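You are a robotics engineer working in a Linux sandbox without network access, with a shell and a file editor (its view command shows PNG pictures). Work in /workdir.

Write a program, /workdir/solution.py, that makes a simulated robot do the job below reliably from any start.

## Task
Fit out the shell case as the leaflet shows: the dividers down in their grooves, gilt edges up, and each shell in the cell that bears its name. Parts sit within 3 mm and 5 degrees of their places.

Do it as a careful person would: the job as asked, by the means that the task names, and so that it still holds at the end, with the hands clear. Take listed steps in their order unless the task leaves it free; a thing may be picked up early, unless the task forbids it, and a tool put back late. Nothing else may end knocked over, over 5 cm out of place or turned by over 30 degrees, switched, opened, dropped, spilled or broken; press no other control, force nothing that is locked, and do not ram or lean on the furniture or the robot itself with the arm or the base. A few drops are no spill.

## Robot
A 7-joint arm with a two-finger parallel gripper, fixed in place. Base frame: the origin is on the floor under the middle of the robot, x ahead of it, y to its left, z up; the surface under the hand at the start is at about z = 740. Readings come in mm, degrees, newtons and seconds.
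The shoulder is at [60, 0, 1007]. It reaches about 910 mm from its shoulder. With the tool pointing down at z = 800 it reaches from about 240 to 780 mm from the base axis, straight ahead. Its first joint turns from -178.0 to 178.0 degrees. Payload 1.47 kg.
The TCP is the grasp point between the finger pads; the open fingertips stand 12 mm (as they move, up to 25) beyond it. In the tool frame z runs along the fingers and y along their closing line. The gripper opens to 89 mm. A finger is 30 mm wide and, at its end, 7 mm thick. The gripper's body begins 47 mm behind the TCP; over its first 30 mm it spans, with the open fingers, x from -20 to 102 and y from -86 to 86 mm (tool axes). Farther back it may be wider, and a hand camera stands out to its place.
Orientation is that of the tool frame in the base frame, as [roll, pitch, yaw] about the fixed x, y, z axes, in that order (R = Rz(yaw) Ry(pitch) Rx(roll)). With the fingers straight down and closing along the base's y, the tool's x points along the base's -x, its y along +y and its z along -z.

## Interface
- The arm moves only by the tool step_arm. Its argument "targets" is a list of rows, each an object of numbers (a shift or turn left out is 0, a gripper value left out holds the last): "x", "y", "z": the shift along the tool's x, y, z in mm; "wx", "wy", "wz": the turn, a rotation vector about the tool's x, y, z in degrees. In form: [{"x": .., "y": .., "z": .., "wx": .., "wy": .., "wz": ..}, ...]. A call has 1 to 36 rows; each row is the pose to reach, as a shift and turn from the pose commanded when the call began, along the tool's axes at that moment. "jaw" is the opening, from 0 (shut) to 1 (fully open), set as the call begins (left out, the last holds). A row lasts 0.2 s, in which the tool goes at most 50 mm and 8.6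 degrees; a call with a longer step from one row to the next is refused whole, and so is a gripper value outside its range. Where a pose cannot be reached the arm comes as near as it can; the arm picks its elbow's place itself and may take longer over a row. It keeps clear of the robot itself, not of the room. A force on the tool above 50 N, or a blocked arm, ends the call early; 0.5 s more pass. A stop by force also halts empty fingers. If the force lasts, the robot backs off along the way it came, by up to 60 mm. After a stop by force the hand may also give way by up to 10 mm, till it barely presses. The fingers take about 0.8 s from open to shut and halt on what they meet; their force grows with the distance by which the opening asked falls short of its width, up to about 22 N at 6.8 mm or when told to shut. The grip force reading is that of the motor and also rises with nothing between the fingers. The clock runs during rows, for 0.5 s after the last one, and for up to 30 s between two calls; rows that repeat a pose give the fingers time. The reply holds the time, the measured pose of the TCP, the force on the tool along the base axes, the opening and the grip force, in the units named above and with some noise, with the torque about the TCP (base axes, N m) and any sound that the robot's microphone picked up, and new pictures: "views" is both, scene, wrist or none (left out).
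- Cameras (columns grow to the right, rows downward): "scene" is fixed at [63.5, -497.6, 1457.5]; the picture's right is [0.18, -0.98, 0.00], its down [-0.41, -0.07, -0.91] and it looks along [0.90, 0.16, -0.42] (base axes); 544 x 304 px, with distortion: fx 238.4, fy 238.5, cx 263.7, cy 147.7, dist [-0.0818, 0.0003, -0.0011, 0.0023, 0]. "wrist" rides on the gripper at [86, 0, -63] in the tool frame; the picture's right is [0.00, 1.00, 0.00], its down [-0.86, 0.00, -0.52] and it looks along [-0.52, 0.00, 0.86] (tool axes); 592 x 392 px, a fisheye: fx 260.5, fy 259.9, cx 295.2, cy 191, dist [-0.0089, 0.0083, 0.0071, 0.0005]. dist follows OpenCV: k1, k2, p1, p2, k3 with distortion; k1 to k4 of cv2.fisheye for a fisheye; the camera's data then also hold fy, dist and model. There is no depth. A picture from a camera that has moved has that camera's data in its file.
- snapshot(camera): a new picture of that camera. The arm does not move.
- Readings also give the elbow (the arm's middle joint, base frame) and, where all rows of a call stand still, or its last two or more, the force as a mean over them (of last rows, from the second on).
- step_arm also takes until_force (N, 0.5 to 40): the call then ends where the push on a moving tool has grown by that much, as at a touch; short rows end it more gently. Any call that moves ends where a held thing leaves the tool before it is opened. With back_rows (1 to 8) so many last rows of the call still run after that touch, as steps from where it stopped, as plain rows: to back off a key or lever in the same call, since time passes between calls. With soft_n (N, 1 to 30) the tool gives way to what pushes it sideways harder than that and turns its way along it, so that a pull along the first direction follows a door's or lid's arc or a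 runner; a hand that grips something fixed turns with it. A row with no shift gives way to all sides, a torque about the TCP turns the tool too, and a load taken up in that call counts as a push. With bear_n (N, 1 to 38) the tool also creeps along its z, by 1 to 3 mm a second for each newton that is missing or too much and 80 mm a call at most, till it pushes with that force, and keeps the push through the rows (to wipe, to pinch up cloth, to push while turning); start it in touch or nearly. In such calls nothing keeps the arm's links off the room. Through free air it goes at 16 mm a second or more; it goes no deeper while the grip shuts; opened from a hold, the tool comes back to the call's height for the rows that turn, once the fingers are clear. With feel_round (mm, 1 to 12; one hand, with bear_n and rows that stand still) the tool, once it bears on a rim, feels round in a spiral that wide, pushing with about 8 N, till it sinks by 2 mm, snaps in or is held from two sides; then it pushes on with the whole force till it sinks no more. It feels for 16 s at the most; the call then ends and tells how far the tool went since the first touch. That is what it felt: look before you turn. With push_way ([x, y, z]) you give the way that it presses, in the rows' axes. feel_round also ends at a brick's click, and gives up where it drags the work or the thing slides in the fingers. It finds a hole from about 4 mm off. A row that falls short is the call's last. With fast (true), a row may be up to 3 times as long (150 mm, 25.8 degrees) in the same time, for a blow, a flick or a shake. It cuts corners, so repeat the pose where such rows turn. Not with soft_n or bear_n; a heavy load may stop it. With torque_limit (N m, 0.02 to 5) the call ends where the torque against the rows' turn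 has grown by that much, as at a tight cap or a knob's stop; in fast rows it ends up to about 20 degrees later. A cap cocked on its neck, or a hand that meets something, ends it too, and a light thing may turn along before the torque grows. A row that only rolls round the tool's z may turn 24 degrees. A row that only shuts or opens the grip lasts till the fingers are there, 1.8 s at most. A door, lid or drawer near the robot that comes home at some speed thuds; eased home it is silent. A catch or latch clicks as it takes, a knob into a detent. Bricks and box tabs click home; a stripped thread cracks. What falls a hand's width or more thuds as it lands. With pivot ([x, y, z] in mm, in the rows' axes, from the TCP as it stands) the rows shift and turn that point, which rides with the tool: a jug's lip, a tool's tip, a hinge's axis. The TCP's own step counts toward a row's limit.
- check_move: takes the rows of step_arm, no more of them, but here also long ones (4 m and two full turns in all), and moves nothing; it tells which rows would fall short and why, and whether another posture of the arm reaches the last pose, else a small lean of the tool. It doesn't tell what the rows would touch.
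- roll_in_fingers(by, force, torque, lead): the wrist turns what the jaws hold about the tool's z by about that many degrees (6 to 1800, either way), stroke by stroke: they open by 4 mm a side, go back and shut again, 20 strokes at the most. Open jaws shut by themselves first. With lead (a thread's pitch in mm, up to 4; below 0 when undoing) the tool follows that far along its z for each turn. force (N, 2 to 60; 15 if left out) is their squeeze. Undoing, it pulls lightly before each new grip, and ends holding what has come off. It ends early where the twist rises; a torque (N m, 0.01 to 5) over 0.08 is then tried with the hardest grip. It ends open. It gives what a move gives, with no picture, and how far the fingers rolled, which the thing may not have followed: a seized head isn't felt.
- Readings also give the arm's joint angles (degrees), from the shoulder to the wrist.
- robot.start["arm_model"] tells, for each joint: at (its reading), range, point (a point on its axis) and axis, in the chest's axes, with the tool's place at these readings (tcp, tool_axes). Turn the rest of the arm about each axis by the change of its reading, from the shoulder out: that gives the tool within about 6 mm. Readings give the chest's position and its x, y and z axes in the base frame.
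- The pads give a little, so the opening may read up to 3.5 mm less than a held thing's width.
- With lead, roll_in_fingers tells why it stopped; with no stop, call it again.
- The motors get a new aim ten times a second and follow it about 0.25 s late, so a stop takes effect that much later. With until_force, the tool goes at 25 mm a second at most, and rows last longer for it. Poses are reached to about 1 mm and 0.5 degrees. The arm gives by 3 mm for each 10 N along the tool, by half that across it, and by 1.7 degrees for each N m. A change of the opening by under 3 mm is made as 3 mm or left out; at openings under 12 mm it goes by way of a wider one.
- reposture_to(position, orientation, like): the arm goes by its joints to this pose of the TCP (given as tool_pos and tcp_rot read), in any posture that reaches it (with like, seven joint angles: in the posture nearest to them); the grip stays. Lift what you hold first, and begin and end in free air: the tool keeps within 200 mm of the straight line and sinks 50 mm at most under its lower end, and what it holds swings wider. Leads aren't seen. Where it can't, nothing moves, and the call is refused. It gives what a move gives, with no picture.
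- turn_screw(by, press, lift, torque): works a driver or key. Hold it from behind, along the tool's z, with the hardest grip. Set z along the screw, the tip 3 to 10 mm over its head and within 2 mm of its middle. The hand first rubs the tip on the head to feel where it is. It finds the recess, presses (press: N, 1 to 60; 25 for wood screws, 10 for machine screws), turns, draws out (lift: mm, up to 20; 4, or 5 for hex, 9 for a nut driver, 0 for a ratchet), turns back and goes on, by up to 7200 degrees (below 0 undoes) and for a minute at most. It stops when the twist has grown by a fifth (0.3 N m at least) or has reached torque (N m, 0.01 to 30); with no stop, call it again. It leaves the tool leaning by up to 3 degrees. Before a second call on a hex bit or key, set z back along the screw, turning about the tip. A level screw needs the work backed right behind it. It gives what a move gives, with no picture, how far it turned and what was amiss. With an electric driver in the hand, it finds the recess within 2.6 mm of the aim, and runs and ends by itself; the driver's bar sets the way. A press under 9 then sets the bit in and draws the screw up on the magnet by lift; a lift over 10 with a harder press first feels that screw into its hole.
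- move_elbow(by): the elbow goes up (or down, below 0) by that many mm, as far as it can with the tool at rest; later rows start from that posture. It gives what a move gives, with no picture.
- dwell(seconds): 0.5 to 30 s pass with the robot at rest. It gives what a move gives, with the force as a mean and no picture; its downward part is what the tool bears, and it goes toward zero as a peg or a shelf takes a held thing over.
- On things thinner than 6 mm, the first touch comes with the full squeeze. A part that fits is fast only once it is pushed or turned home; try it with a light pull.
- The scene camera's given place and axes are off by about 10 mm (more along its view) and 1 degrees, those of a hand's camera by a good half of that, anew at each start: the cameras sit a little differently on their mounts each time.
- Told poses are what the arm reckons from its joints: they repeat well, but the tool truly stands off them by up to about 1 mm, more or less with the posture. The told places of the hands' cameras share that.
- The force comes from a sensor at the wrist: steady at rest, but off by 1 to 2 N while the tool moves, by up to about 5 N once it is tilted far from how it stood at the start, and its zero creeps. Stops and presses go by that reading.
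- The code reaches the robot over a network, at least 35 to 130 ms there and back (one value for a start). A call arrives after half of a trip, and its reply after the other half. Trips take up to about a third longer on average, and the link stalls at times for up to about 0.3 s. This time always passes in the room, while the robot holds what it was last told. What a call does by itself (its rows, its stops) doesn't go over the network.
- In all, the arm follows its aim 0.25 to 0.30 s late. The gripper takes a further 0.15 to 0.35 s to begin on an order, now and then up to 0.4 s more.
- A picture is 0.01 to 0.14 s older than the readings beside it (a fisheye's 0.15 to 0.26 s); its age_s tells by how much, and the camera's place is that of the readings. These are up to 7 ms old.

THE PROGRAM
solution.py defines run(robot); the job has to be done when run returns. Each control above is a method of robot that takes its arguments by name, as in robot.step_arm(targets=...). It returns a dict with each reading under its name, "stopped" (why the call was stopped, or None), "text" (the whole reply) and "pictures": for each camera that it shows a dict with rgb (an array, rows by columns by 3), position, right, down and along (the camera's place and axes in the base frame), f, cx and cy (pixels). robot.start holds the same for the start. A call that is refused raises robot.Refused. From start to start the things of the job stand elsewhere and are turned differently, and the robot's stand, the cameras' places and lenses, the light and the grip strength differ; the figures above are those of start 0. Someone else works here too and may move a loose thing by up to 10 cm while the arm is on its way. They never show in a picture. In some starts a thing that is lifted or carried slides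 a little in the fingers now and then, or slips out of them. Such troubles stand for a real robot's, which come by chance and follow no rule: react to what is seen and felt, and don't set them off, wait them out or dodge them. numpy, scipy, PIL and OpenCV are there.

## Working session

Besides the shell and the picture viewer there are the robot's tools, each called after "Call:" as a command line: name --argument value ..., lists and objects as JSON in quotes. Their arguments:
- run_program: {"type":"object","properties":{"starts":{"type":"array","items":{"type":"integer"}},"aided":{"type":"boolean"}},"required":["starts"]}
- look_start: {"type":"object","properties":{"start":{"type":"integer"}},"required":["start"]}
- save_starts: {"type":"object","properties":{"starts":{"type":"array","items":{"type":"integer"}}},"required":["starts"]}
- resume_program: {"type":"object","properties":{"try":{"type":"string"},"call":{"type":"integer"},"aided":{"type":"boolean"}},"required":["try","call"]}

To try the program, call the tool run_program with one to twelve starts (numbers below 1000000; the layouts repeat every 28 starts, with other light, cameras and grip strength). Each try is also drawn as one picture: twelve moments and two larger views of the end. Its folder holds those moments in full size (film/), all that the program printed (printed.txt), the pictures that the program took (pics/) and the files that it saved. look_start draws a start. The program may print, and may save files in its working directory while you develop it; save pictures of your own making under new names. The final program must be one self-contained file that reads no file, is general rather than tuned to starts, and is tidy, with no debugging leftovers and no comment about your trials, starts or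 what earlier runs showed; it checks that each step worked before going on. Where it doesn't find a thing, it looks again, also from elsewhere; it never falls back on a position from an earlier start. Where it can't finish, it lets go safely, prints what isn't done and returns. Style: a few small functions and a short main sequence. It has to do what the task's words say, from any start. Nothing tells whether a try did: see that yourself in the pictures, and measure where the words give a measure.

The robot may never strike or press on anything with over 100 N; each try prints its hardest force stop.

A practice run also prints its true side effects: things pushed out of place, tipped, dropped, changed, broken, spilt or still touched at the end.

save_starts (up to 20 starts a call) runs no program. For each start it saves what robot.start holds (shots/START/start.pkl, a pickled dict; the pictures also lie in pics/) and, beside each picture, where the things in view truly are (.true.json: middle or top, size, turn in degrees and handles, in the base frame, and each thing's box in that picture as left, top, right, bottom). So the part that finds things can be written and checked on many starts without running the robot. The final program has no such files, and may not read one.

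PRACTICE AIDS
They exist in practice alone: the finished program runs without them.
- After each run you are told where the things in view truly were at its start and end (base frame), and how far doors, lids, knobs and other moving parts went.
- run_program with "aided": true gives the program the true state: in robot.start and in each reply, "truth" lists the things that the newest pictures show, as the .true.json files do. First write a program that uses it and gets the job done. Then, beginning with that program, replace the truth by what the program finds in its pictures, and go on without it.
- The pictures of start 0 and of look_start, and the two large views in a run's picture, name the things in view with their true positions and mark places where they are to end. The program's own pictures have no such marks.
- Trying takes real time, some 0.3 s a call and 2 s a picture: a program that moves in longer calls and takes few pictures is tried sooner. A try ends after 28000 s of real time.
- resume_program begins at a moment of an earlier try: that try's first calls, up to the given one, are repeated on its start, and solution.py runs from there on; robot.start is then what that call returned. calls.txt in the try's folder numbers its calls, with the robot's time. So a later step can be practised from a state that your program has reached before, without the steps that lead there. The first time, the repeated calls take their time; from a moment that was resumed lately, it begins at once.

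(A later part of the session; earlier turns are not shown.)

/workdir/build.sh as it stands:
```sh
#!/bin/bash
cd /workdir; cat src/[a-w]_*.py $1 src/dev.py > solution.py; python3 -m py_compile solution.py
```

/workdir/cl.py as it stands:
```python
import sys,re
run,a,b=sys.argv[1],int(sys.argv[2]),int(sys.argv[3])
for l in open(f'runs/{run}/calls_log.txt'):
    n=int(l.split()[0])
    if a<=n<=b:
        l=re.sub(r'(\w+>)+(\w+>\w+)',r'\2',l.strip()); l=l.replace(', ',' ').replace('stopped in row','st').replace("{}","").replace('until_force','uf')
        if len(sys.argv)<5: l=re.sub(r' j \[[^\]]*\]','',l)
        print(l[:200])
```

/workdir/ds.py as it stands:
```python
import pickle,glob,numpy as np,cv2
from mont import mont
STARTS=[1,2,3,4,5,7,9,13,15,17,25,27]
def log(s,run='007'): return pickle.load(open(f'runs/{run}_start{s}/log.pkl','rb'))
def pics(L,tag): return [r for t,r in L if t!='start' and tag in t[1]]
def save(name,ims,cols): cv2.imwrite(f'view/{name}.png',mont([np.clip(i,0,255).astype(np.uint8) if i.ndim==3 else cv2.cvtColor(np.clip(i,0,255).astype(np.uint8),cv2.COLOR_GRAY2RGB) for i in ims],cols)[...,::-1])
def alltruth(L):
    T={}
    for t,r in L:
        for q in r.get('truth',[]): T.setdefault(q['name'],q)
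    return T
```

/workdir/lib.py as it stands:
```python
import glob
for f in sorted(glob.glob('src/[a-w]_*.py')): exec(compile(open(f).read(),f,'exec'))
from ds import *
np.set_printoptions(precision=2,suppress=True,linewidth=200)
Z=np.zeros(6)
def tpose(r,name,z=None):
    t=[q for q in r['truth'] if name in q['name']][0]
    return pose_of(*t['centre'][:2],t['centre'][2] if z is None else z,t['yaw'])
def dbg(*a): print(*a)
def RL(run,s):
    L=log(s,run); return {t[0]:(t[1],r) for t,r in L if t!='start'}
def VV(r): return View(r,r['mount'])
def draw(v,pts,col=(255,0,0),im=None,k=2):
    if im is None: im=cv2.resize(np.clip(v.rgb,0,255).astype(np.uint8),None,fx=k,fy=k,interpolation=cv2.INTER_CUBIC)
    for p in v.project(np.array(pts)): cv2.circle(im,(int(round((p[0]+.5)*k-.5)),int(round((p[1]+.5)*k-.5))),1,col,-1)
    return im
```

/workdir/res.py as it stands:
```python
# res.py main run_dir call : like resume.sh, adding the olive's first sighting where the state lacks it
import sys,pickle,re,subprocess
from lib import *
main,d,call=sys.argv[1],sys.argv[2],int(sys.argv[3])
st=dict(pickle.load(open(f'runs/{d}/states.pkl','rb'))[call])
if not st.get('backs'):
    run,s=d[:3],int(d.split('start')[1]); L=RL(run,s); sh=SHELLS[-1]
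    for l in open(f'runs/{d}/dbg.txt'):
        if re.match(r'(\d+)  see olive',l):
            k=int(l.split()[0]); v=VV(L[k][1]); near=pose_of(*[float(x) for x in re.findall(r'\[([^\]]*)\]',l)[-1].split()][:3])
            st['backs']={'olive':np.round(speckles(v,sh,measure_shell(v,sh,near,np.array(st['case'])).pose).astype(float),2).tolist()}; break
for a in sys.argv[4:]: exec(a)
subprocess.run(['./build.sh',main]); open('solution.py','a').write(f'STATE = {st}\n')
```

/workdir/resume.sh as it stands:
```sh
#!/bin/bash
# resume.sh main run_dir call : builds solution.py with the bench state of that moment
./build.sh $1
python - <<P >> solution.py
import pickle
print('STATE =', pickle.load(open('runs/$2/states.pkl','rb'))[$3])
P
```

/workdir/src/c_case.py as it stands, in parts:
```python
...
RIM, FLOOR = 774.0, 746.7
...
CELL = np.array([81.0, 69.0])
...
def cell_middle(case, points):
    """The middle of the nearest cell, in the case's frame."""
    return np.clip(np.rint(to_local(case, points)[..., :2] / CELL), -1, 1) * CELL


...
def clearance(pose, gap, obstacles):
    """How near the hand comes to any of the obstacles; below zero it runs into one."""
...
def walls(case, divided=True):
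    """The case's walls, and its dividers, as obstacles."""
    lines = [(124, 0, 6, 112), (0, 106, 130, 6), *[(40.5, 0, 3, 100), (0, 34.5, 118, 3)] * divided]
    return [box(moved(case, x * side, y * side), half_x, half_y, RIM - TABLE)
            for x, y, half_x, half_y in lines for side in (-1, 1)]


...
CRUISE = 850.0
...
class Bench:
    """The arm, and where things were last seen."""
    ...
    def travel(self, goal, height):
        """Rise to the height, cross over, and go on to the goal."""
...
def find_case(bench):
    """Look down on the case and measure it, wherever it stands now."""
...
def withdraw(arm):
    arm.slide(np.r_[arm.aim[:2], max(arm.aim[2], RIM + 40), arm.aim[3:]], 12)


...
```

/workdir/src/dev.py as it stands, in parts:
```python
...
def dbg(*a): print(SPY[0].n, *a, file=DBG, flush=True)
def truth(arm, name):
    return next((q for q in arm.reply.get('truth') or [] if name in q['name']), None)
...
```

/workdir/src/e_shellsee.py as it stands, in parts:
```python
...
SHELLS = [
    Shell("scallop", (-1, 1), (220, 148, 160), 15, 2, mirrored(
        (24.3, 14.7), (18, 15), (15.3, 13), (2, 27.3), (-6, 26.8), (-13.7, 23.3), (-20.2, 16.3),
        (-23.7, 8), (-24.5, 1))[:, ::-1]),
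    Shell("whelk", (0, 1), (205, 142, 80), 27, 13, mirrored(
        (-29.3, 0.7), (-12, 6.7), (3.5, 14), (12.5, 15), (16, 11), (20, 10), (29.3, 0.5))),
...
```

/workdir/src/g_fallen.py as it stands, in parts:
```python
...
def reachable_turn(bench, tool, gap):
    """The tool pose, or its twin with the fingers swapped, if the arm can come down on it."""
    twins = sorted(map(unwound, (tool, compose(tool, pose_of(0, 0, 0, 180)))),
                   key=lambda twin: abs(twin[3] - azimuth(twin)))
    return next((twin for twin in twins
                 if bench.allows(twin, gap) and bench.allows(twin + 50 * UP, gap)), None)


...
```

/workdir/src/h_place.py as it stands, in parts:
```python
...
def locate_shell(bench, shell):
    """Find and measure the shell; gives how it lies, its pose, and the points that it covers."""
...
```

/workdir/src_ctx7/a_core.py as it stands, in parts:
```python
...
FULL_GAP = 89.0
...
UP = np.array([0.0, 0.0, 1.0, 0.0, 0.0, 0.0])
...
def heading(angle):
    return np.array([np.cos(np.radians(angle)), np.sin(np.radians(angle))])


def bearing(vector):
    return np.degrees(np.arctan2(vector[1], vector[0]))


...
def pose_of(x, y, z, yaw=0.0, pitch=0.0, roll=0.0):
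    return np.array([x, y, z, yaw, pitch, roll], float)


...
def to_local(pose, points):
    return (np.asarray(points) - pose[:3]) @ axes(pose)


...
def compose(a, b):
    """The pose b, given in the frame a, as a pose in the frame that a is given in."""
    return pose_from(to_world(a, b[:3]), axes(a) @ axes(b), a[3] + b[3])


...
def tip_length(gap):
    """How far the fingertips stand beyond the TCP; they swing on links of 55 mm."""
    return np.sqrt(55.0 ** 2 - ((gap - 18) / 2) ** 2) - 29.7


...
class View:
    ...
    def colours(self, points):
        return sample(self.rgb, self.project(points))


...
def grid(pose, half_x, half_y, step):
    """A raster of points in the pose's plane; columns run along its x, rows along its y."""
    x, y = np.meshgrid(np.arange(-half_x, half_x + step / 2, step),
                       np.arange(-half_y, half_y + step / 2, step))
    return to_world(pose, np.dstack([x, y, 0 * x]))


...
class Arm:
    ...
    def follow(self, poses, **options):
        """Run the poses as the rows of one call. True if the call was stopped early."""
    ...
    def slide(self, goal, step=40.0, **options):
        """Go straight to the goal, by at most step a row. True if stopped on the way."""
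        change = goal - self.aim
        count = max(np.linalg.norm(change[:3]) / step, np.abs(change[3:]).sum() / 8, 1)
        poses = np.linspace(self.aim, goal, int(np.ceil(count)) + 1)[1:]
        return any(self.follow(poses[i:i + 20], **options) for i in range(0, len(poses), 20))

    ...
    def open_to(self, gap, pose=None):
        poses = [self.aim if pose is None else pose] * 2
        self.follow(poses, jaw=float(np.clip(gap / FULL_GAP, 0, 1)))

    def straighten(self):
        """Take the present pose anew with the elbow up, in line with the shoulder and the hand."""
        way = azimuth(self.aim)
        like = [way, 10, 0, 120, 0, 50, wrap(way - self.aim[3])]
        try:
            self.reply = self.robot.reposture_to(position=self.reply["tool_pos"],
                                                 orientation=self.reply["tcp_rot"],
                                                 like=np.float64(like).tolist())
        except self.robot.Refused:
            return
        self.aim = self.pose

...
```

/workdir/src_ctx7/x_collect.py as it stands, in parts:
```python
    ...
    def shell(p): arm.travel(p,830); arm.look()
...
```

```bash
cd /workdir && python cl.py 033_start119 236 246; python cl.py 033_start119 407 412;  python cl.py 033_start119 505 515; python - <<'P'
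from lib import *
L=RL('033',119); ims=[]
for k,n in ((136,'scallop'),(254,'urchin'),(398,'cockle'),(426,'cockle'),(503,'turret'),(590,'turret')):
    k=min(L,key=lambda q:abs(q-k)); r=L[k][1]; v=VV(r); c=tpose(r,n,760); c[3]=-90
    ims.append(v.colours(grid(c,60,60,0.56))[::-1]*1.4)
save('a',ims,6)
P
```

```text
236 950.8 rake>travel [508.5 -61.0 849.5 -1.8 -0.2 13.1] e [0.2 -0.0 -0.5 -0.1] F [0.0 1.3 0.1] [-0.18 0.02 -0.01] g 88.5 0.0 
237 951.7 rake>travel [508.8 -60.4 810.1 -1.8 -0.1 13.2] e [0.5 0.6 -0.7 -0.1] F [0.1 0.9 -0.5] [-0.08 0.03 0.0] g 88.5 0.0 
238 955.8 fish_out>rake [509.2 -61.1 789.3 -1.9 -0.1 13.1] e [0.9 -0.1 7.6 -0.2] F [-0.1 1.1 -0.4] [-0.13 0.01 -0.01] g 88.5 0.0 {'uf': 2.5} st 17: the force on the tool changed by as much
239 957.8 fish_out>rake [508.0 -74.4 790.6 -1.9 0.0 13.1] e [0.0 0.1 0.5 -0.2] F [-0.1 1.9 1.1] [-0.21 0.02 -0.02] g 88.5 0.3 {'uf': 3}
240 958.8 rake>withdraw [507.7 -74.3 814.4 -1.8 -0.0 13.1] e [-0.3 0.2 0.4 -0.1] F [-0.4 0.8 -0.5] [-0.07 -0.03 -0.01] g 88.5 0.0 
241 959.6 rake>travel [507.5 -74.8 850.0 -1.9 0.0 13.1] e [-0.5 -0.3 0.0 -0.2] F [-0.1 1.6 -0.5] [-0.18 0.01 -0.01] g 88.5 0.1 
242 962.8 rake>travel [567.6 -140.1 850.0 -91.7 -0.1 13.3] e [0.0 -0.5 0.0 0.0] F [0.5 0.8 -1.1] [-0.12 0.04 -0.03] g 88.5 0.1 
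243 963.8 rake>travel [567.1 -139.6 810.9 -91.6 -0.2 13.3] e [-0.5 0.0 0.1 0.1] F [0.3 1.1 -0.3] [-0.15 0.04 -0.03] g 88.5 0.1 
244 967.9 fish_out>rake [568.3 -139.7 789.6 -91.6 -0.2 13.2] e [0.8 -0.1 7.9 0.1] F [0.3 0.7 1.0] [-0.09 -0.01 -0.04] g 88.5 0.0 {'uf': 2.5} st 18: the force on the tool changed by as much
245 969.5 fish_out>rake [558.5 -139.3 790.4 -91.6 -0.2 13.2] e [0.7 0.0 0.0 0.1] F [0.8 1.0 0.7] [-0.06 0.04 -0.05] g 88.5 0.1 {'uf': 3}
246 970.5 rake>withdraw [557.9 -139.6 813.3 -91.5 -0.1 13.3] e [0.1 -0.3 -0.7 0.2] F [-0.2 1.1 -0.8] [-0.15 -0.04 -0.04] g 88.5 0.0 
407 1230.6 fish_out>lift_out [493.7 -218.6 798.1 28.0 -0.0 0.2] e [-0.3 0.3 0.3 -0.2] F [-0.2 1.5 -0.8] [-0.23 -0.03 0.0] g 44.8 0.1 {'uf': 4}
408 1234.8 fish_out>lift_out [493.9 -218.7 771.4 28.0 0.1 0.2] e [-0.2 0.2 0.1 -0.2] F [-0.1 0.6 -0.9] [-0.09 -0.01 0.0] g 44.8 0.1 {'uf': 4}
409 1236.2 lift_out>open_to [494.1 -218.7 771.7 28.0 0.1 -0.3] e [-0.0 0.2 0.4 -0.2] F [-0.2 1.1 -0.8] [-0.11 0.01 0.0] g 44.0 24.3 {'jaw': 0.17088949811134863}
410 1238.7 fish_out>lift_out [494.6 -218.3 816.4 28.1 0.1 -0.3] e [0.5 0.6 0.1 -0.1] F [-0.4 1.2 -0.9] [-0.18 -0.05 -0.01] g 44.0 24.0 
411 1240.0 lift_out>travel [525.2 -286.5 797.8 27.9 0.1 0.3] e [-26.3 57.6 16.1 -0.3] F [-0.3 0.4 -0.3] [-0.12 -0.03 0.01] g 43.7 24.1  st 4: the force on the tool passed its limit at  [('stops so far
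412 1241.2 let_go>travel [525.3 -286.0 850.3 28.0 0.1 0.3] e [0.1 0.6 0.3 -0.2] F [-0.1 1.5 -1.4] [-0.22 -0.01 0.0] g 43.7 23.9   [('stops so far' '1 the hardest at 50 N')]
505 1391.9 rake>travel [573.4 -143.6 850.4 0.4 0.2 14.4] e [0.2 -0.3 0.4 -0.0] F [0.5 1.6 -1.5] [-0.17 0.07 0.02] g 88.8 0.0   [('stops so far' '1 the hardest at 50 N')]
506 1393.0 rake>travel [573.5 -142.9 810.4 0.4 -0.0 14.6] e [0.3 0.4 0.6 -0.0] F [0.6 1.8 -1.6] [-0.16 0.1 0.03] g 88.8 0.0   [('stops so far' '1 the hardest at 50 N')]
507 1397.5 fish_out>rake [573.2 -142.5 784.8 0.4 -0.1 14.5] e [0.0 0.8 4.1 -0.0] F [-0.2 2.5 -0.6] [-0.21 0.05 -0.01] g 88.8 0.1 {'uf': 2.5} st 19: the force on the tool changed by as much  [('stops s
508 1400.3 fish_out>rake [573.2 -163.3 786.5 0.3 -0.1 14.4] e [-0.2 0.5 0.9 -0.1] F [-1.2 2.2 0.1] [-0.23 0.02 -0.05] g 89.6 0.1 {'uf': 3}  [('stops so far' '1 the hardest at 50 N')]
509 1401.5 rake>withdraw [572.9 -164.0 813.7 0.4 -0.0 14.5] e [-0.5 -0.2 -0.3 -0.0] F [0.0 1.9 -1.8] [-0.19 0.02 0.0] g 88.8 0.0   [('stops so far' '1 the hardest at 50 N')]
510 1403.1 rake>travel [573.3 -163.6 849.6 0.4 -0.0 14.6] e [-0.1 0.2 -0.4 -0.0] F [0.1 1.8 -1.9] [-0.15 0.04 0.01] g 88.8 0.0   [('stops so far' '1 the hardest at 50 N')]
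511 1406.8 rake>travel [510.6 -220.5 849.6 -89.7 -0.0 -14.3] e [-0.6 -0.4 -0.4 -0.1] F [0.4 1.9 -1.5] [-0.27 0.13 0.07] g 88.8 0.1   [('stops so far' '1 the hardest at 50 N')]
512 1408.6 rake>travel [511.3 -219.7 810.1 -89.7 -0.1 -14.5] e [0.1 0.4 0.3 -0.1] F [0.7 2.1 -1.6] [-0.3 0.18 0.08] g 88.8 0.1   [('stops so far' '1 the hardest at 50 N')]
513 1413.4 fish_out>rake [510.7 -220.5 783.1 -89.7 -0.1 -14.4] e [-0.5 -0.4 2.4 -0.1] F [-0.5 1.3 -0.5] [-0.28 0.08 0.06] g 88.8 0.1 {'uf': 2.5} st 20: the force on the tool changed by as much  [('sto
514 1415.0 fish_out>rake [519.0 -219.8 784.3 -89.7 -0.1 -14.5] e [-0.3 0.2 0.4 -0.1] F [0.0 2.0 -1.5] [-0.29 0.06 0.07] g 88.8 0.1 {'uf': 3}  [('stops so far' '1 the hardest at 50 N')]
515 1416.2 rake>withdraw [519.2 -219.9 814.3 -89.6 -0.1 -14.5] e [-0.1 0.1 0.3 -0.0] F [0.1 2.2 -1.5] [-0.33 0.08 0.08] g 88.8 0.0   [('stops so far' '1 the hardest at 50 N')]
```

View /workdir/view/a.png

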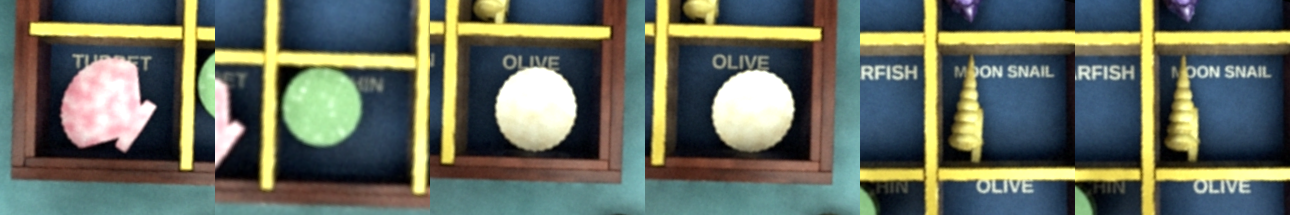

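```bash
cd /workdir && cat > src/x_exp.py <<'P'

def where(bench, shell):
    lie, pose, cover = locate_shell(bench, shell); t = truth(bench.arm, shell.name)
    off = to_local(bench.case, pose[:3])[:2] - cell_middle(bench.case, pose[:3])
    dbg('AT', shell.name, lie, t and t['tilt'], off); return pose, off, cell_middle(bench.case, pose[:3])

def poke(bench, shell, axis, lean, force, way, gap=FULL_GAP, wall=1.2):
    arm = bench.arm; pose, off, middle = where(bench, shell)
    out, half = np.eye(2)[axis] * np.sign(off[axis]), CELL / 2 - 3
    spot = np.where(out, out * (half - wall), np.clip(off, 17 - half, half - 17)) + middle
    finger = compose(bench.case, pose_of(*spot, -19, bearing(out) - 90, 0, lean))
    start = reachable_turn(bench, compose(finger, pose_of(0, gap / 2, tip_length(gap))), gap)
    arm.open_to(gap); bench.travel(start + 24 * UP, CRUISE); rest = arm.force
    arm.slide(start, 1.0, until_force=force); h = arm.pose[2] - start[2] + 8.3
    if way: arm.follow([arm.aim - pose_of(*w * heading(finger[3] + 90), 0) for w in np.r_[0, np.linspace(0, way, 12)]], bear_n=force)
    dbg('POKE', axis, lean, force, way, 'tip', round(h, 1), round(arm.pose[2] - start[2] + 8.3, 1), arm.force - rest)
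    withdraw(arm)

def drag(bench, shell, axis, force, way, back=8):
    arm = bench.arm; pose, off, middle = where(bench, shell)
    out = np.eye(2)[axis] * np.sign(off[axis])
    p = compose(bench.case, pose_of(*(middle + off), -14 + tip_length(0), bearing(out)))
    start = reachable_turn(bench, p, 0)
    arm.open_to(0); bench.travel(start + 24 * UP, CRUISE); rest = arm.force
    arm.slide(start, 1.0, until_force=2.5); h = arm.pose[2] - start[2] + 13.3
    arm.follow([arm.aim - pose_of(*w * heading(p[3]), 0) for w in np.r_[0, 0, np.linspace(0, way, 12)]], bear_n=force)
    dbg('DRAG', axis, force, way, 'tip', round(h, 1), round(arm.pose[2] - start[2] + 13.3, 1), arm.force - rest)
    withdraw(arm)

def run(robot):
    bench = Bench(robot); arm = bench.arm
    find_case(bench); S = {s.name.split()[0]: s for s in SHELLS}
    for s in bench.fallen:
        t = truth(arm, s.name)
        if t: bench.shells[s] = pose_of(*t['centre'])
    u, c = S['urchin'], S['cockle']
    drag(bench, u, 1, 5, 9); poke(bench, u, 0, 13, 8, 0); poke(bench, u, 1, 13, 8, 0); poke(bench, u, 1, 13, 5, 9);  poke(bench, u, 0, 13, 5, 9); where(bench, u)
    drag(bench, c, 1, 5, 6); poke(bench, c, 1, 13, 8, 0); poke(bench, c, 1, 13, 5, 6); poke(bench, c, 0, 13, 5, 8); where(bench, c)
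P
python res.py src/x_exp.py 032_start119 359
```

```text
(no output)
```

Call:
resume_program --try "032_start119" --call 359 --aided true

```text
start 119: the program ran to its end; ended at 774 s after 121 calls; force stops 0; side effects: none; picture: runs/034_start119/film.png
truly, at the start (base frame, mm): shell case middle [605.0, 0.0, 757.0], turned -90.0 degrees; long divider middle [553.0, 331.0, 760.0], turned 8.0 degrees; long divider middle [560.0, 283.0, 760.0], turned 8.0 degrees; short divider middle [567.0, 236.0, 760.0], turned 8.0 degrees; short divider middle [574.0, 188.0, 760.0], turned 8.0 degrees; small scallop shell middle [830.0, -319.0, 747.0], turned -6.0 degrees; small whelk shell middle [630.0, -299.0, 753.0], turned 5.0 degrees; small cockle shell middle [795.0, -186.0, 750.0], turned 119.0 degrees; small cowrie shell middle [399.0, -282.0, 750.0], turned -137.0 degrees; small red starfish middle [679.0, -204.0, 747.0], turned 78.0 degrees; small moon snail shell middle [759.0, -388.0, 750.0], turned -11.0 degrees; small turret shell middle [425.0, -83.0, 749.0], turned -41.0 degrees; small urchin shell middle [562.0, -360.0, 751.0], turned -156.0 degrees; small olive shell middle [772.0, -87.0, 750.0], turned -34.0 degrees
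truly, at the end (base frame, mm): shell case middle [605.0, 0.0, 757.0], turned -90.0 degrees; long divider middle [640.0, 0.0, 760.0], turned 90.0 degrees; long divider middle [570.0, 0.0, 760.0], turned 90.0 degrees; short divider middle [605.0, -40.0, 760.0], turned 0.0 degrees; short divider middle [605.0, 40.0, 760.0], turned 0.0 degrees; small scallop shell middle [535.0, 67.0, 765.0], turned 48.0 degrees; small whelk shell middle [571.0, 168.0, 756.0], turned 23.0 degrees; small cockle shell middle [539.0, -77.0, 755.0], turned 77.0 degrees; small cowrie shell middle [399.0, -282.0, 750.0], turned -137.0 degrees; small red starfish middle [618.0, -4.0, 767.0], turned 15.0 degrees; small moon snail shell middle [759.0, -388.0, 750.0], turned -11.0 degrees; small turret shell middle [606.0, -58.0, 752.0], turned -7.0 degrees; small urchin shell middle [545.0, 9.0, 757.0], turned 177.0 degrees; small olive shell middle [658.0, -57.0, 766.0], turned -47.0 degrees; divider block middle [563.0, 259.0, 747.0], turned 8.0 degrees
```

```bash
cd /workdir && grep -E "AT|POKE|DRAG|TROUBLE" runs/034_start119/dbg.txt | cut -c1-150
```

```text
6 AT urchin back 180 [-12.3   9.9]
12 DRAG 1 5 9 tip 20.4 20.6 [ 1.  -0.3  6. ]
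18 AT urchin back 180 [-12.4   9.8]
24 POKE 0 13 8 0 tip 11.6 11.6 [-4.4 -3.6 10.5]
30 AT urchin back 180 [-9.1  9.4]
35 POKE 1 13 8 0 tip 19.2 19.2 [ 1.1 -0.4  1.7]
41 AT urchin back 180 [-9.6  9.2]
47 POKE 1 13 5 9 tip 19.8 14.4 [-0.6 -0.7  4.3]
53 AT urchin back 180 [-9.6  9.3]
60 POKE 0 13 5 9 tip 13.2 10.8 [-0.5  0.9  5.4]
66 AT urchin back 180 [-8.5  9.1]
73 AT cockle back 163 [-10.2   5.9]
79 DRAG 1 5 6 tip 19.2 20.0 [ 2.1 -0.3  6.3]
85 AT cockle back 163 [-10.3   5.7]
90 POKE 1 13 8 0 tip 18.9 18.9 [ 0.3 -0.4  1.6]
96 AT cockle back 163 [-10.2   4.3]
102 POKE 1 13 5 6 tip 19.8 16.2 [-0.5 -0.5  4.4]
108 AT cockle back 163 [-10.4   4.2]
115 POKE 0 13 5 8 tip 13.0 9.7 [0.8 1.2 2.2]
121 AT cockle back 163 [-3.3  1. ]
```

```bash
cd /workdir && cat > t1.py <<'P'
from lib import *
case=pose_of(0,0,RIM); W=walls(case)
for a in range(0,91,10):
    g=next(g for g in np.arange(70,5,-0.5) if clearance(pose_of(0,0,FLOOR+1+tip_length(g),90+a),g,W)>0.0)
    print(a,g,end=' | ')
print()
for sh in SHELLS:
    if sh.name in('scallop','cockle','starfish'):
        print(sh.name,[round(np.ptp(sh.outline[:,:2]@heading(a)),1) for a in range(0,180,12)])
        out=[]
        for a in range(0,72,6):
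            s=to_local(pose_of(0,0,0,a),sh.outline); out.append(min((round(np.ptp(s[np.abs(s[:,0]-k)<15.5,1]),1),k) for k in range(-9,10,3)))
        print(out)
P
python t1.py | sed 's/np.float64//g'
```

```text
0 60.5 | 10 45.5 | 20 46.0 | 30 49.5 | 40 48.0 | 50 41.0 | 60 35.5 | 70 33.5 | 80 33.5 | 90 62.5 | 
scallop [(54.5), (54.1), (52.3), (52.9), (53.8), (54.0), (52.7), (50.2), (50.0), (52.2), (53.3), (53.1), (52.5), (52.6), (54.5)]
[((48.8), -9), ((49.4), 9), ((50.9), 9), ((52.2), -9), ((52.8), -9), ((53.3), -9), ((53.5), -9), ((53.1), -9), ((51.6), -9), ((50.1), -9), ((51.4), 6), ((51.0), 9)]
cockle [(43.8), (43.8), (44.3), (45.2), (45.9), (46.7), (47.3), (47.6), (47.6), (47.3), (46.7), (45.9), (45.2), (44.3), (43.8)]
[((47.8), -9), ((47.6), -9), ((47.6), -9), ((47.3), -9), ((47.0), -9), ((46.7), -9), ((46.3), -9), ((45.9), -9), ((45.5), -9), ((45.2), -9), ((44.8), -9), ((44.3), -9)]
starfish [(49.7), (52.0), (52.0), (49.7), (52.0), (52.0), (49.7), (52.0), (52.0), (49.7), (52.0), (52.0), (49.7), (52.0), (52.0)]
[((46.3), -9), ((48.1), -9), ((47.8), -9), ((48.9), 0), ((47.8), 9), ((48.1), 9), ((46.3), 9), ((48.1), 9), ((47.8), 9), ((48.9), 0), ((47.8), -9), ((48.1), -9)]
```

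```bash
cd /workdir && ls && wc -l src/*.py && cat src/a_core.py
```

```text
__pycache__
avg.pkl
ba0.py
build.sh
cam0.py
caserows.pkl
cl.py
col.py
details.pkl
draws.py
ds.py
ed.py
explib.py
geo0.py
incell.py
layouts.py
lib.py
mkviews.py
mont.py
mount0.pkl
mounts.pkl
nres.py
offs.py
olives.pkl
pics
plan_test.py
res.py
resume.sh
runs
shellviews.pkl
shots
show.py
slides.py
solution.py
src
src_ctx5
src_ctx6
src_ctx7
st.py
start0
summ.py
t.py
t1.py
t2.py
topviews.pkl
tr.py
truemounts.pkl
view
   291 src/a_core.py
   124 src/b_fit.py
   270 src/c_case.py
   236 src/d_div.py
    63 src/dev.py
   193 src/e_shellsee.py
   235 src/f_shellmove.py
   228 src/g_fallen.py
   113 src/h_place.py
    27 src/x_collect.py
    31 src/x_drop.py
    38 src/x_exp.py
    35 src/x_flip.py
    53 src/x_grip.py
    53 src/x_ins.py
    49 src/x_main.py
    48 src/x_nudge.py
    25 src/x_prof.py
    23 src/x_rec.py
    51 src/x_tumble.py
     7 src/x_up.py
  2193 total
"""Fit out the shell case: long dividers, short dividers, then the nine shells.

Lengths are in mm and angles in degrees. A pose is [x, y, z, yaw, pitch, roll]; for the tool,
yaw is the heading of its camera side, and pitch and roll lean the fingers ahead and to the left.
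"""
import collections
import copy
import itertools

import cv2
import numpy as np
from scipy import ndimage, optimize
from scipy.spatial.transform import Rotation

TABLE = 740.0
SHOULDER = np.array([60.0, 0.0, 1007.0])
FULL_GAP = 89.0
TEAL = np.float32([86, 130, 130])
UP = np.array([0.0, 0.0, 1.0, 0.0, 0.0, 0.0])


class Trouble(Exception):
    """A step did not work as planned."""


# ---------------------------------------------------------------- geometry

def wrap(angle, period=360.0):
    return (angle + period / 2) % period - period / 2


def heading(angle):
    return np.array([np.cos(np.radians(angle)), np.sin(np.radians(angle))])


def bearing(vector):
    return np.degrees(np.arctan2(vector[1], vector[0]))


def azimuth(point):
    return bearing(point[:2] - SHOULDER[:2])


def distance(a, b):
    return np.hypot(a[0] - b[0], a[1] - b[1])


def unit(vectors):
    return vectors / np.linalg.norm(vectors, axis=-1, keepdims=True)


def pose_of(x, y, z, yaw=0.0, pitch=0.0, roll=0.0):
    return np.array([x, y, z, yaw, pitch, roll], float)


def axes(pose):
    return Rotation.from_euler("ZYX", [pose[3], -pose[4], pose[5]], degrees=True).as_matrix()


def tool_axes(pose):
    return axes(pose) * [1, -1, -1]


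def to_world(pose, points):
    return np.asarray(points) @ axes(pose).T + pose[:3]


def to_local(pose, points):
    return (np.asarray(points) - pose[:3]) @ axes(pose)


def pose_from(position, frame, near=0.0):
    """The pose with these axes; of the yaws that are full turns apart, the one nearest to near."""
    yaw, pitch, roll = Rotation.from_matrix(frame).as_euler("ZYX", degrees=True)
    return pose_of(*position, near + wrap(yaw - near), -pitch, roll)


def compose(a, b):
    """The pose b, given in the frame a, as a pose in the frame that a is given in."""
    return pose_from(to_world(a, b[:3]), axes(a) @ axes(b), a[3] + b[3])


def inverse(pose):
    return pose_from(to_local(pose, np.zeros(3)), axes(pose).T, -pose[3])


def relative(frame, pose):
    return compose(inverse(frame), pose)


def moved(pose, ahead=0.0, left=0.0, up=0.0, turn=0.0):
    """The pose shifted level along and across its heading, raised and turned."""
    shift = ahead * heading(pose[3]) + left * heading(pose[3] + 90)
    return pose + pose_of(*shift, up, turn)


def turned_about(pose, pivot, angle):
    return compose(pose_of(*pivot[:2], 0, angle), pose - pose_of(*pivot[:2], 0))


def aligned(pose, yaw):
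    """The pose, or the same turned end for end, whichever heads nearer to the yaw."""
    return moved(pose, turn=yaw + wrap(pose[3] - yaw, 180) - pose[3])


def unwound(pose):
    """The same tool pose, with the yaw that keeps the last joint nearest to its middle."""
    return pose + pose_of(0, 0, 0, azimuth(pose) + wrap(pose[3] - azimuth(pose)) - pose[3])


def tip_length(gap):
    """How far the fingertips stand beyond the TCP; they swing on links of 55 mm."""
    return np.sqrt(55.0 ** 2 - ((gap - 18) / 2) ** 2) - 29.7


def reachable(pose, spare=0.0):
    """Whether the arm takes this tool pose, elbow up and clear of its limits, with some to spare."""
    frame = tool_axes(pose)
    fingers = frame[:, 2]
    flange = pose[:3] - 247 * fingers - SHOULDER
    forearm = unit(flange)
    for _ in range(4):
        offset = unit(forearm - (forearm @ fingers) * fingers)
        wrist = flange - 76 * offset
        span, out = np.linalg.norm(wrist), np.hypot(*wrist[:2])
        bend = np.arccos(np.clip((span ** 2 + 351.2 ** 2 - 297.7 ** 2) / (702.4 * span), -1, 1))
        slope = np.arctan2(wrist[2], out) - bend - np.radians(12.7)
        forearm = np.r_[wrist[:2] / out * np.cos(slope), np.sin(slope)]
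    near = azimuth(pose) - pose[3]
    last_joint = near + wrap(-bearing(offset @ frame) - near)
    return (160 + spare < span < 642 - spare and out > 115 + spare and abs(last_joint) < 162
            and forearm @ fingers < np.cos(np.radians(14 + spare)) and offset @ flange > 0)


# ---------------------------------------------------------------- pictures

def balanced(rgb):
    """The picture with its exposure and colour cast evened out on the teal table.

    Values that the camera has clipped stay as bright as they are.
    """
    red, green, blue = rgb.transpose(2, 0, 1)
    table = (green > 40) & (green > 1.2 * red) & (np.abs(blue - green) < 0.14 * green)
    if table.sum() < 2000:
        return rgb
    return rgb * np.maximum(TEAL / np.median(rgb[table], axis=0), np.minimum((rgb - 150) / 100, 1))


class View:
    """A picture of the hand camera; mount is the camera's pose in the tool's frame."""

    def __init__(self, reply, mount):
        self.data = reply["pictures"]["wrist"]
        self.rgb = balanced(self.data["rgb"].astype(np.float32))
        self.tool, self.gap = measured_pose(reply), reply["finger_gap"]
        self.remount(mount)

    def remount(self, mount):
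        camera = compose(self.tool, mount)
        self.mount, self.position, self.frame = mount, camera[:3], axes(camera)

    def project(self, points):
        local = (points - self.position) @ self.frame
        radius = np.hypot(local[..., 0], local[..., 1]) + 1e-9
        angle = np.arctan2(radius, local[..., 2])
        scale = angle * np.polyval([*self.data["dist"][::-1], 1], angle ** 2) / radius
        focal, middle = [self.data["f"], self.data["fy"]], [self.data["cx"], self.data["cy"]]
        return local[..., :2] * scale[..., None] * focal + middle

    def sees(self, points):
        """Which points lie inside the picture and not behind the hand."""
        pixels = self.project(points)
        height, width = self.rgb.shape[:2]
        inside = (pixels[..., 1] > 3) & (pixels[..., 1] < height - 45)
        inside &= np.hypot(pixels[..., 0] - width / 2, pixels[..., 1] - height / 2) < 0.47 * width
        eye = to_local(self.tool, self.position)
        ray = to_local(self.tool, points) - eye
        for front in (17.0, -17.0):
            part = (front - eye[0]) / np.minimum(ray[..., :1], -1e-6)
            hit = eye + ray * part
            side, above_tip = np.abs(hit[..., 1]) - self.gap / 2, hit[..., 2] + tip_length(self.gap)
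            inside &= ~((part[..., 0] < 1) & (above_tip > -3) & (side > -5)
                        & (side < np.where(above_tip > 36, 60, 16)))
        return inside

    def colours(self, points):
        return sample(self.rgb, self.project(points))


def sample(image, pixels):
    pixels = pixels.astype(np.float32)
    return cv2.remap(image, pixels[..., 0], pixels[..., 1], cv2.INTER_LINEAR)


def grid(pose, half_x, half_y, step):
    """A raster of points in the pose's plane; columns run along its x, rows along its y."""
    x, y = np.meshgrid(np.arange(-half_x, half_x + step / 2, step),
                       np.arange(-half_y, half_y + step / 2, step))
    return to_world(pose, np.dstack([x, y, 0 * x]))


# ---------------------------------------------------------------- the arm

def measured_pose(reply):
    frame = Rotation.from_euler("xyz", reply["tcp_rot"], degrees=True).as_matrix() * [1, -1, -1]
    place = np.array(reply["tool_pos"])
    return pose_from(place, frame, azimuth(place) - reply["joint angles"][6])


def told_mount(reply):
    camera = reply["pictures"]["wrist"]
    frame = np.array([camera[key] for key in ("right", "down", "along")]).T
    return relative(measured_pose(reply), pose_from(camera["position"], frame))


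class Arm:
    """Moves the tool to poses in the base frame; aim is the pose last commanded."""

    def __init__(self, robot):
        self.robot, self.reply = robot, robot.start
        self.aim, self.mount = self.pose, told_mount(self.reply)

    @property
    def pose(self):
        return measured_pose(self.reply)

    @property
    def gap(self):
        return self.reply["finger_gap"]

    @property
    def force(self):
        return np.array(self.reply["force"])

    @property
    def holding(self):
        return self.gap > 3 and self.reply["grip_force"] > 8

    def follow(self, poses, **options):
        """Run the poses as the rows of one call. True if the call was stopped early."""
        frame, rows = tool_axes(self.aim), []
        for pose in poses:
            turn = Rotation.from_matrix(frame.T @ tool_axes(pose)).as_rotvec(degrees=True)
            shift = (pose - self.aim)[:3] @ frame
            rows.append(dict(zip(("x", "y", "z", "wx", "wy", "wz"), np.r_[shift, turn].tolist())))
        self.reply = self.robot.step_arm(targets=rows, **options)
        stopped = self.reply["stopped"] is not None
        way = np.concatenate([np.linspace(*row, 50) for row in zip([self.aim, *poses], poses)])
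        self.aim = way[np.linalg.norm(way - self.pose, axis=1).argmin() if stopped else -1]
        if np.any(np.abs(self.pose - self.aim) > [6, 6, 6, 3, 3, 3]):
            self.aim, stopped = self.pose, True
        return stopped

    def slide(self, goal, step=40.0, **options):
        """Go straight to the goal, by at most step a row. True if stopped on the way."""
        change = goal - self.aim
        count = max(np.linalg.norm(change[:3]) / step, np.abs(change[3:]).sum() / 8, 1)
        poses = np.linspace(self.aim, goal, int(np.ceil(count)) + 1)[1:]
        return any(self.follow(poses[i:i + 20], **options) for i in range(0, len(poses), 20))

    def go(self, goal, step=40.0, **options):
        if self.slide(goal, step, **options):
            raise Trouble(f"the arm stopped on its way: {self.reply['stopped']}")

    def feel_down(self, goal, beyond, force=3.0):
        """Come down on the goal, or up to beyond it. Gives how far over it something was met."""
        for height, step in ((5, 3), (-beyond, 1.5)):
            if self.aim[2] > goal[2] + height:
                if self.slide(goal + height * UP, step, until_force=force):
                    break
        return self.pose[2] - goal[2]

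    def open_to(self, gap, pose=None):
        poses = [self.aim if pose is None else pose] * 2
        self.follow(poses, jaw=float(np.clip(gap / FULL_GAP, 0, 1)))

    def straighten(self):
        """Take the present pose anew with the elbow up, in line with the shoulder and the hand."""
        way = azimuth(self.aim)
        like = [way, 10, 0, 120, 0, 50, wrap(way - self.aim[3])]
        try:
            self.reply = self.robot.reposture_to(position=self.reply["tool_pos"],
                                                 orientation=self.reply["tcp_rot"],
                                                 like=np.float64(like).tolist())
        except self.robot.Refused:
            return
        self.aim = self.pose

    def look(self):
        self.follow([self.aim] * 2, views="wrist")
        return View(self.reply, self.mount)
```

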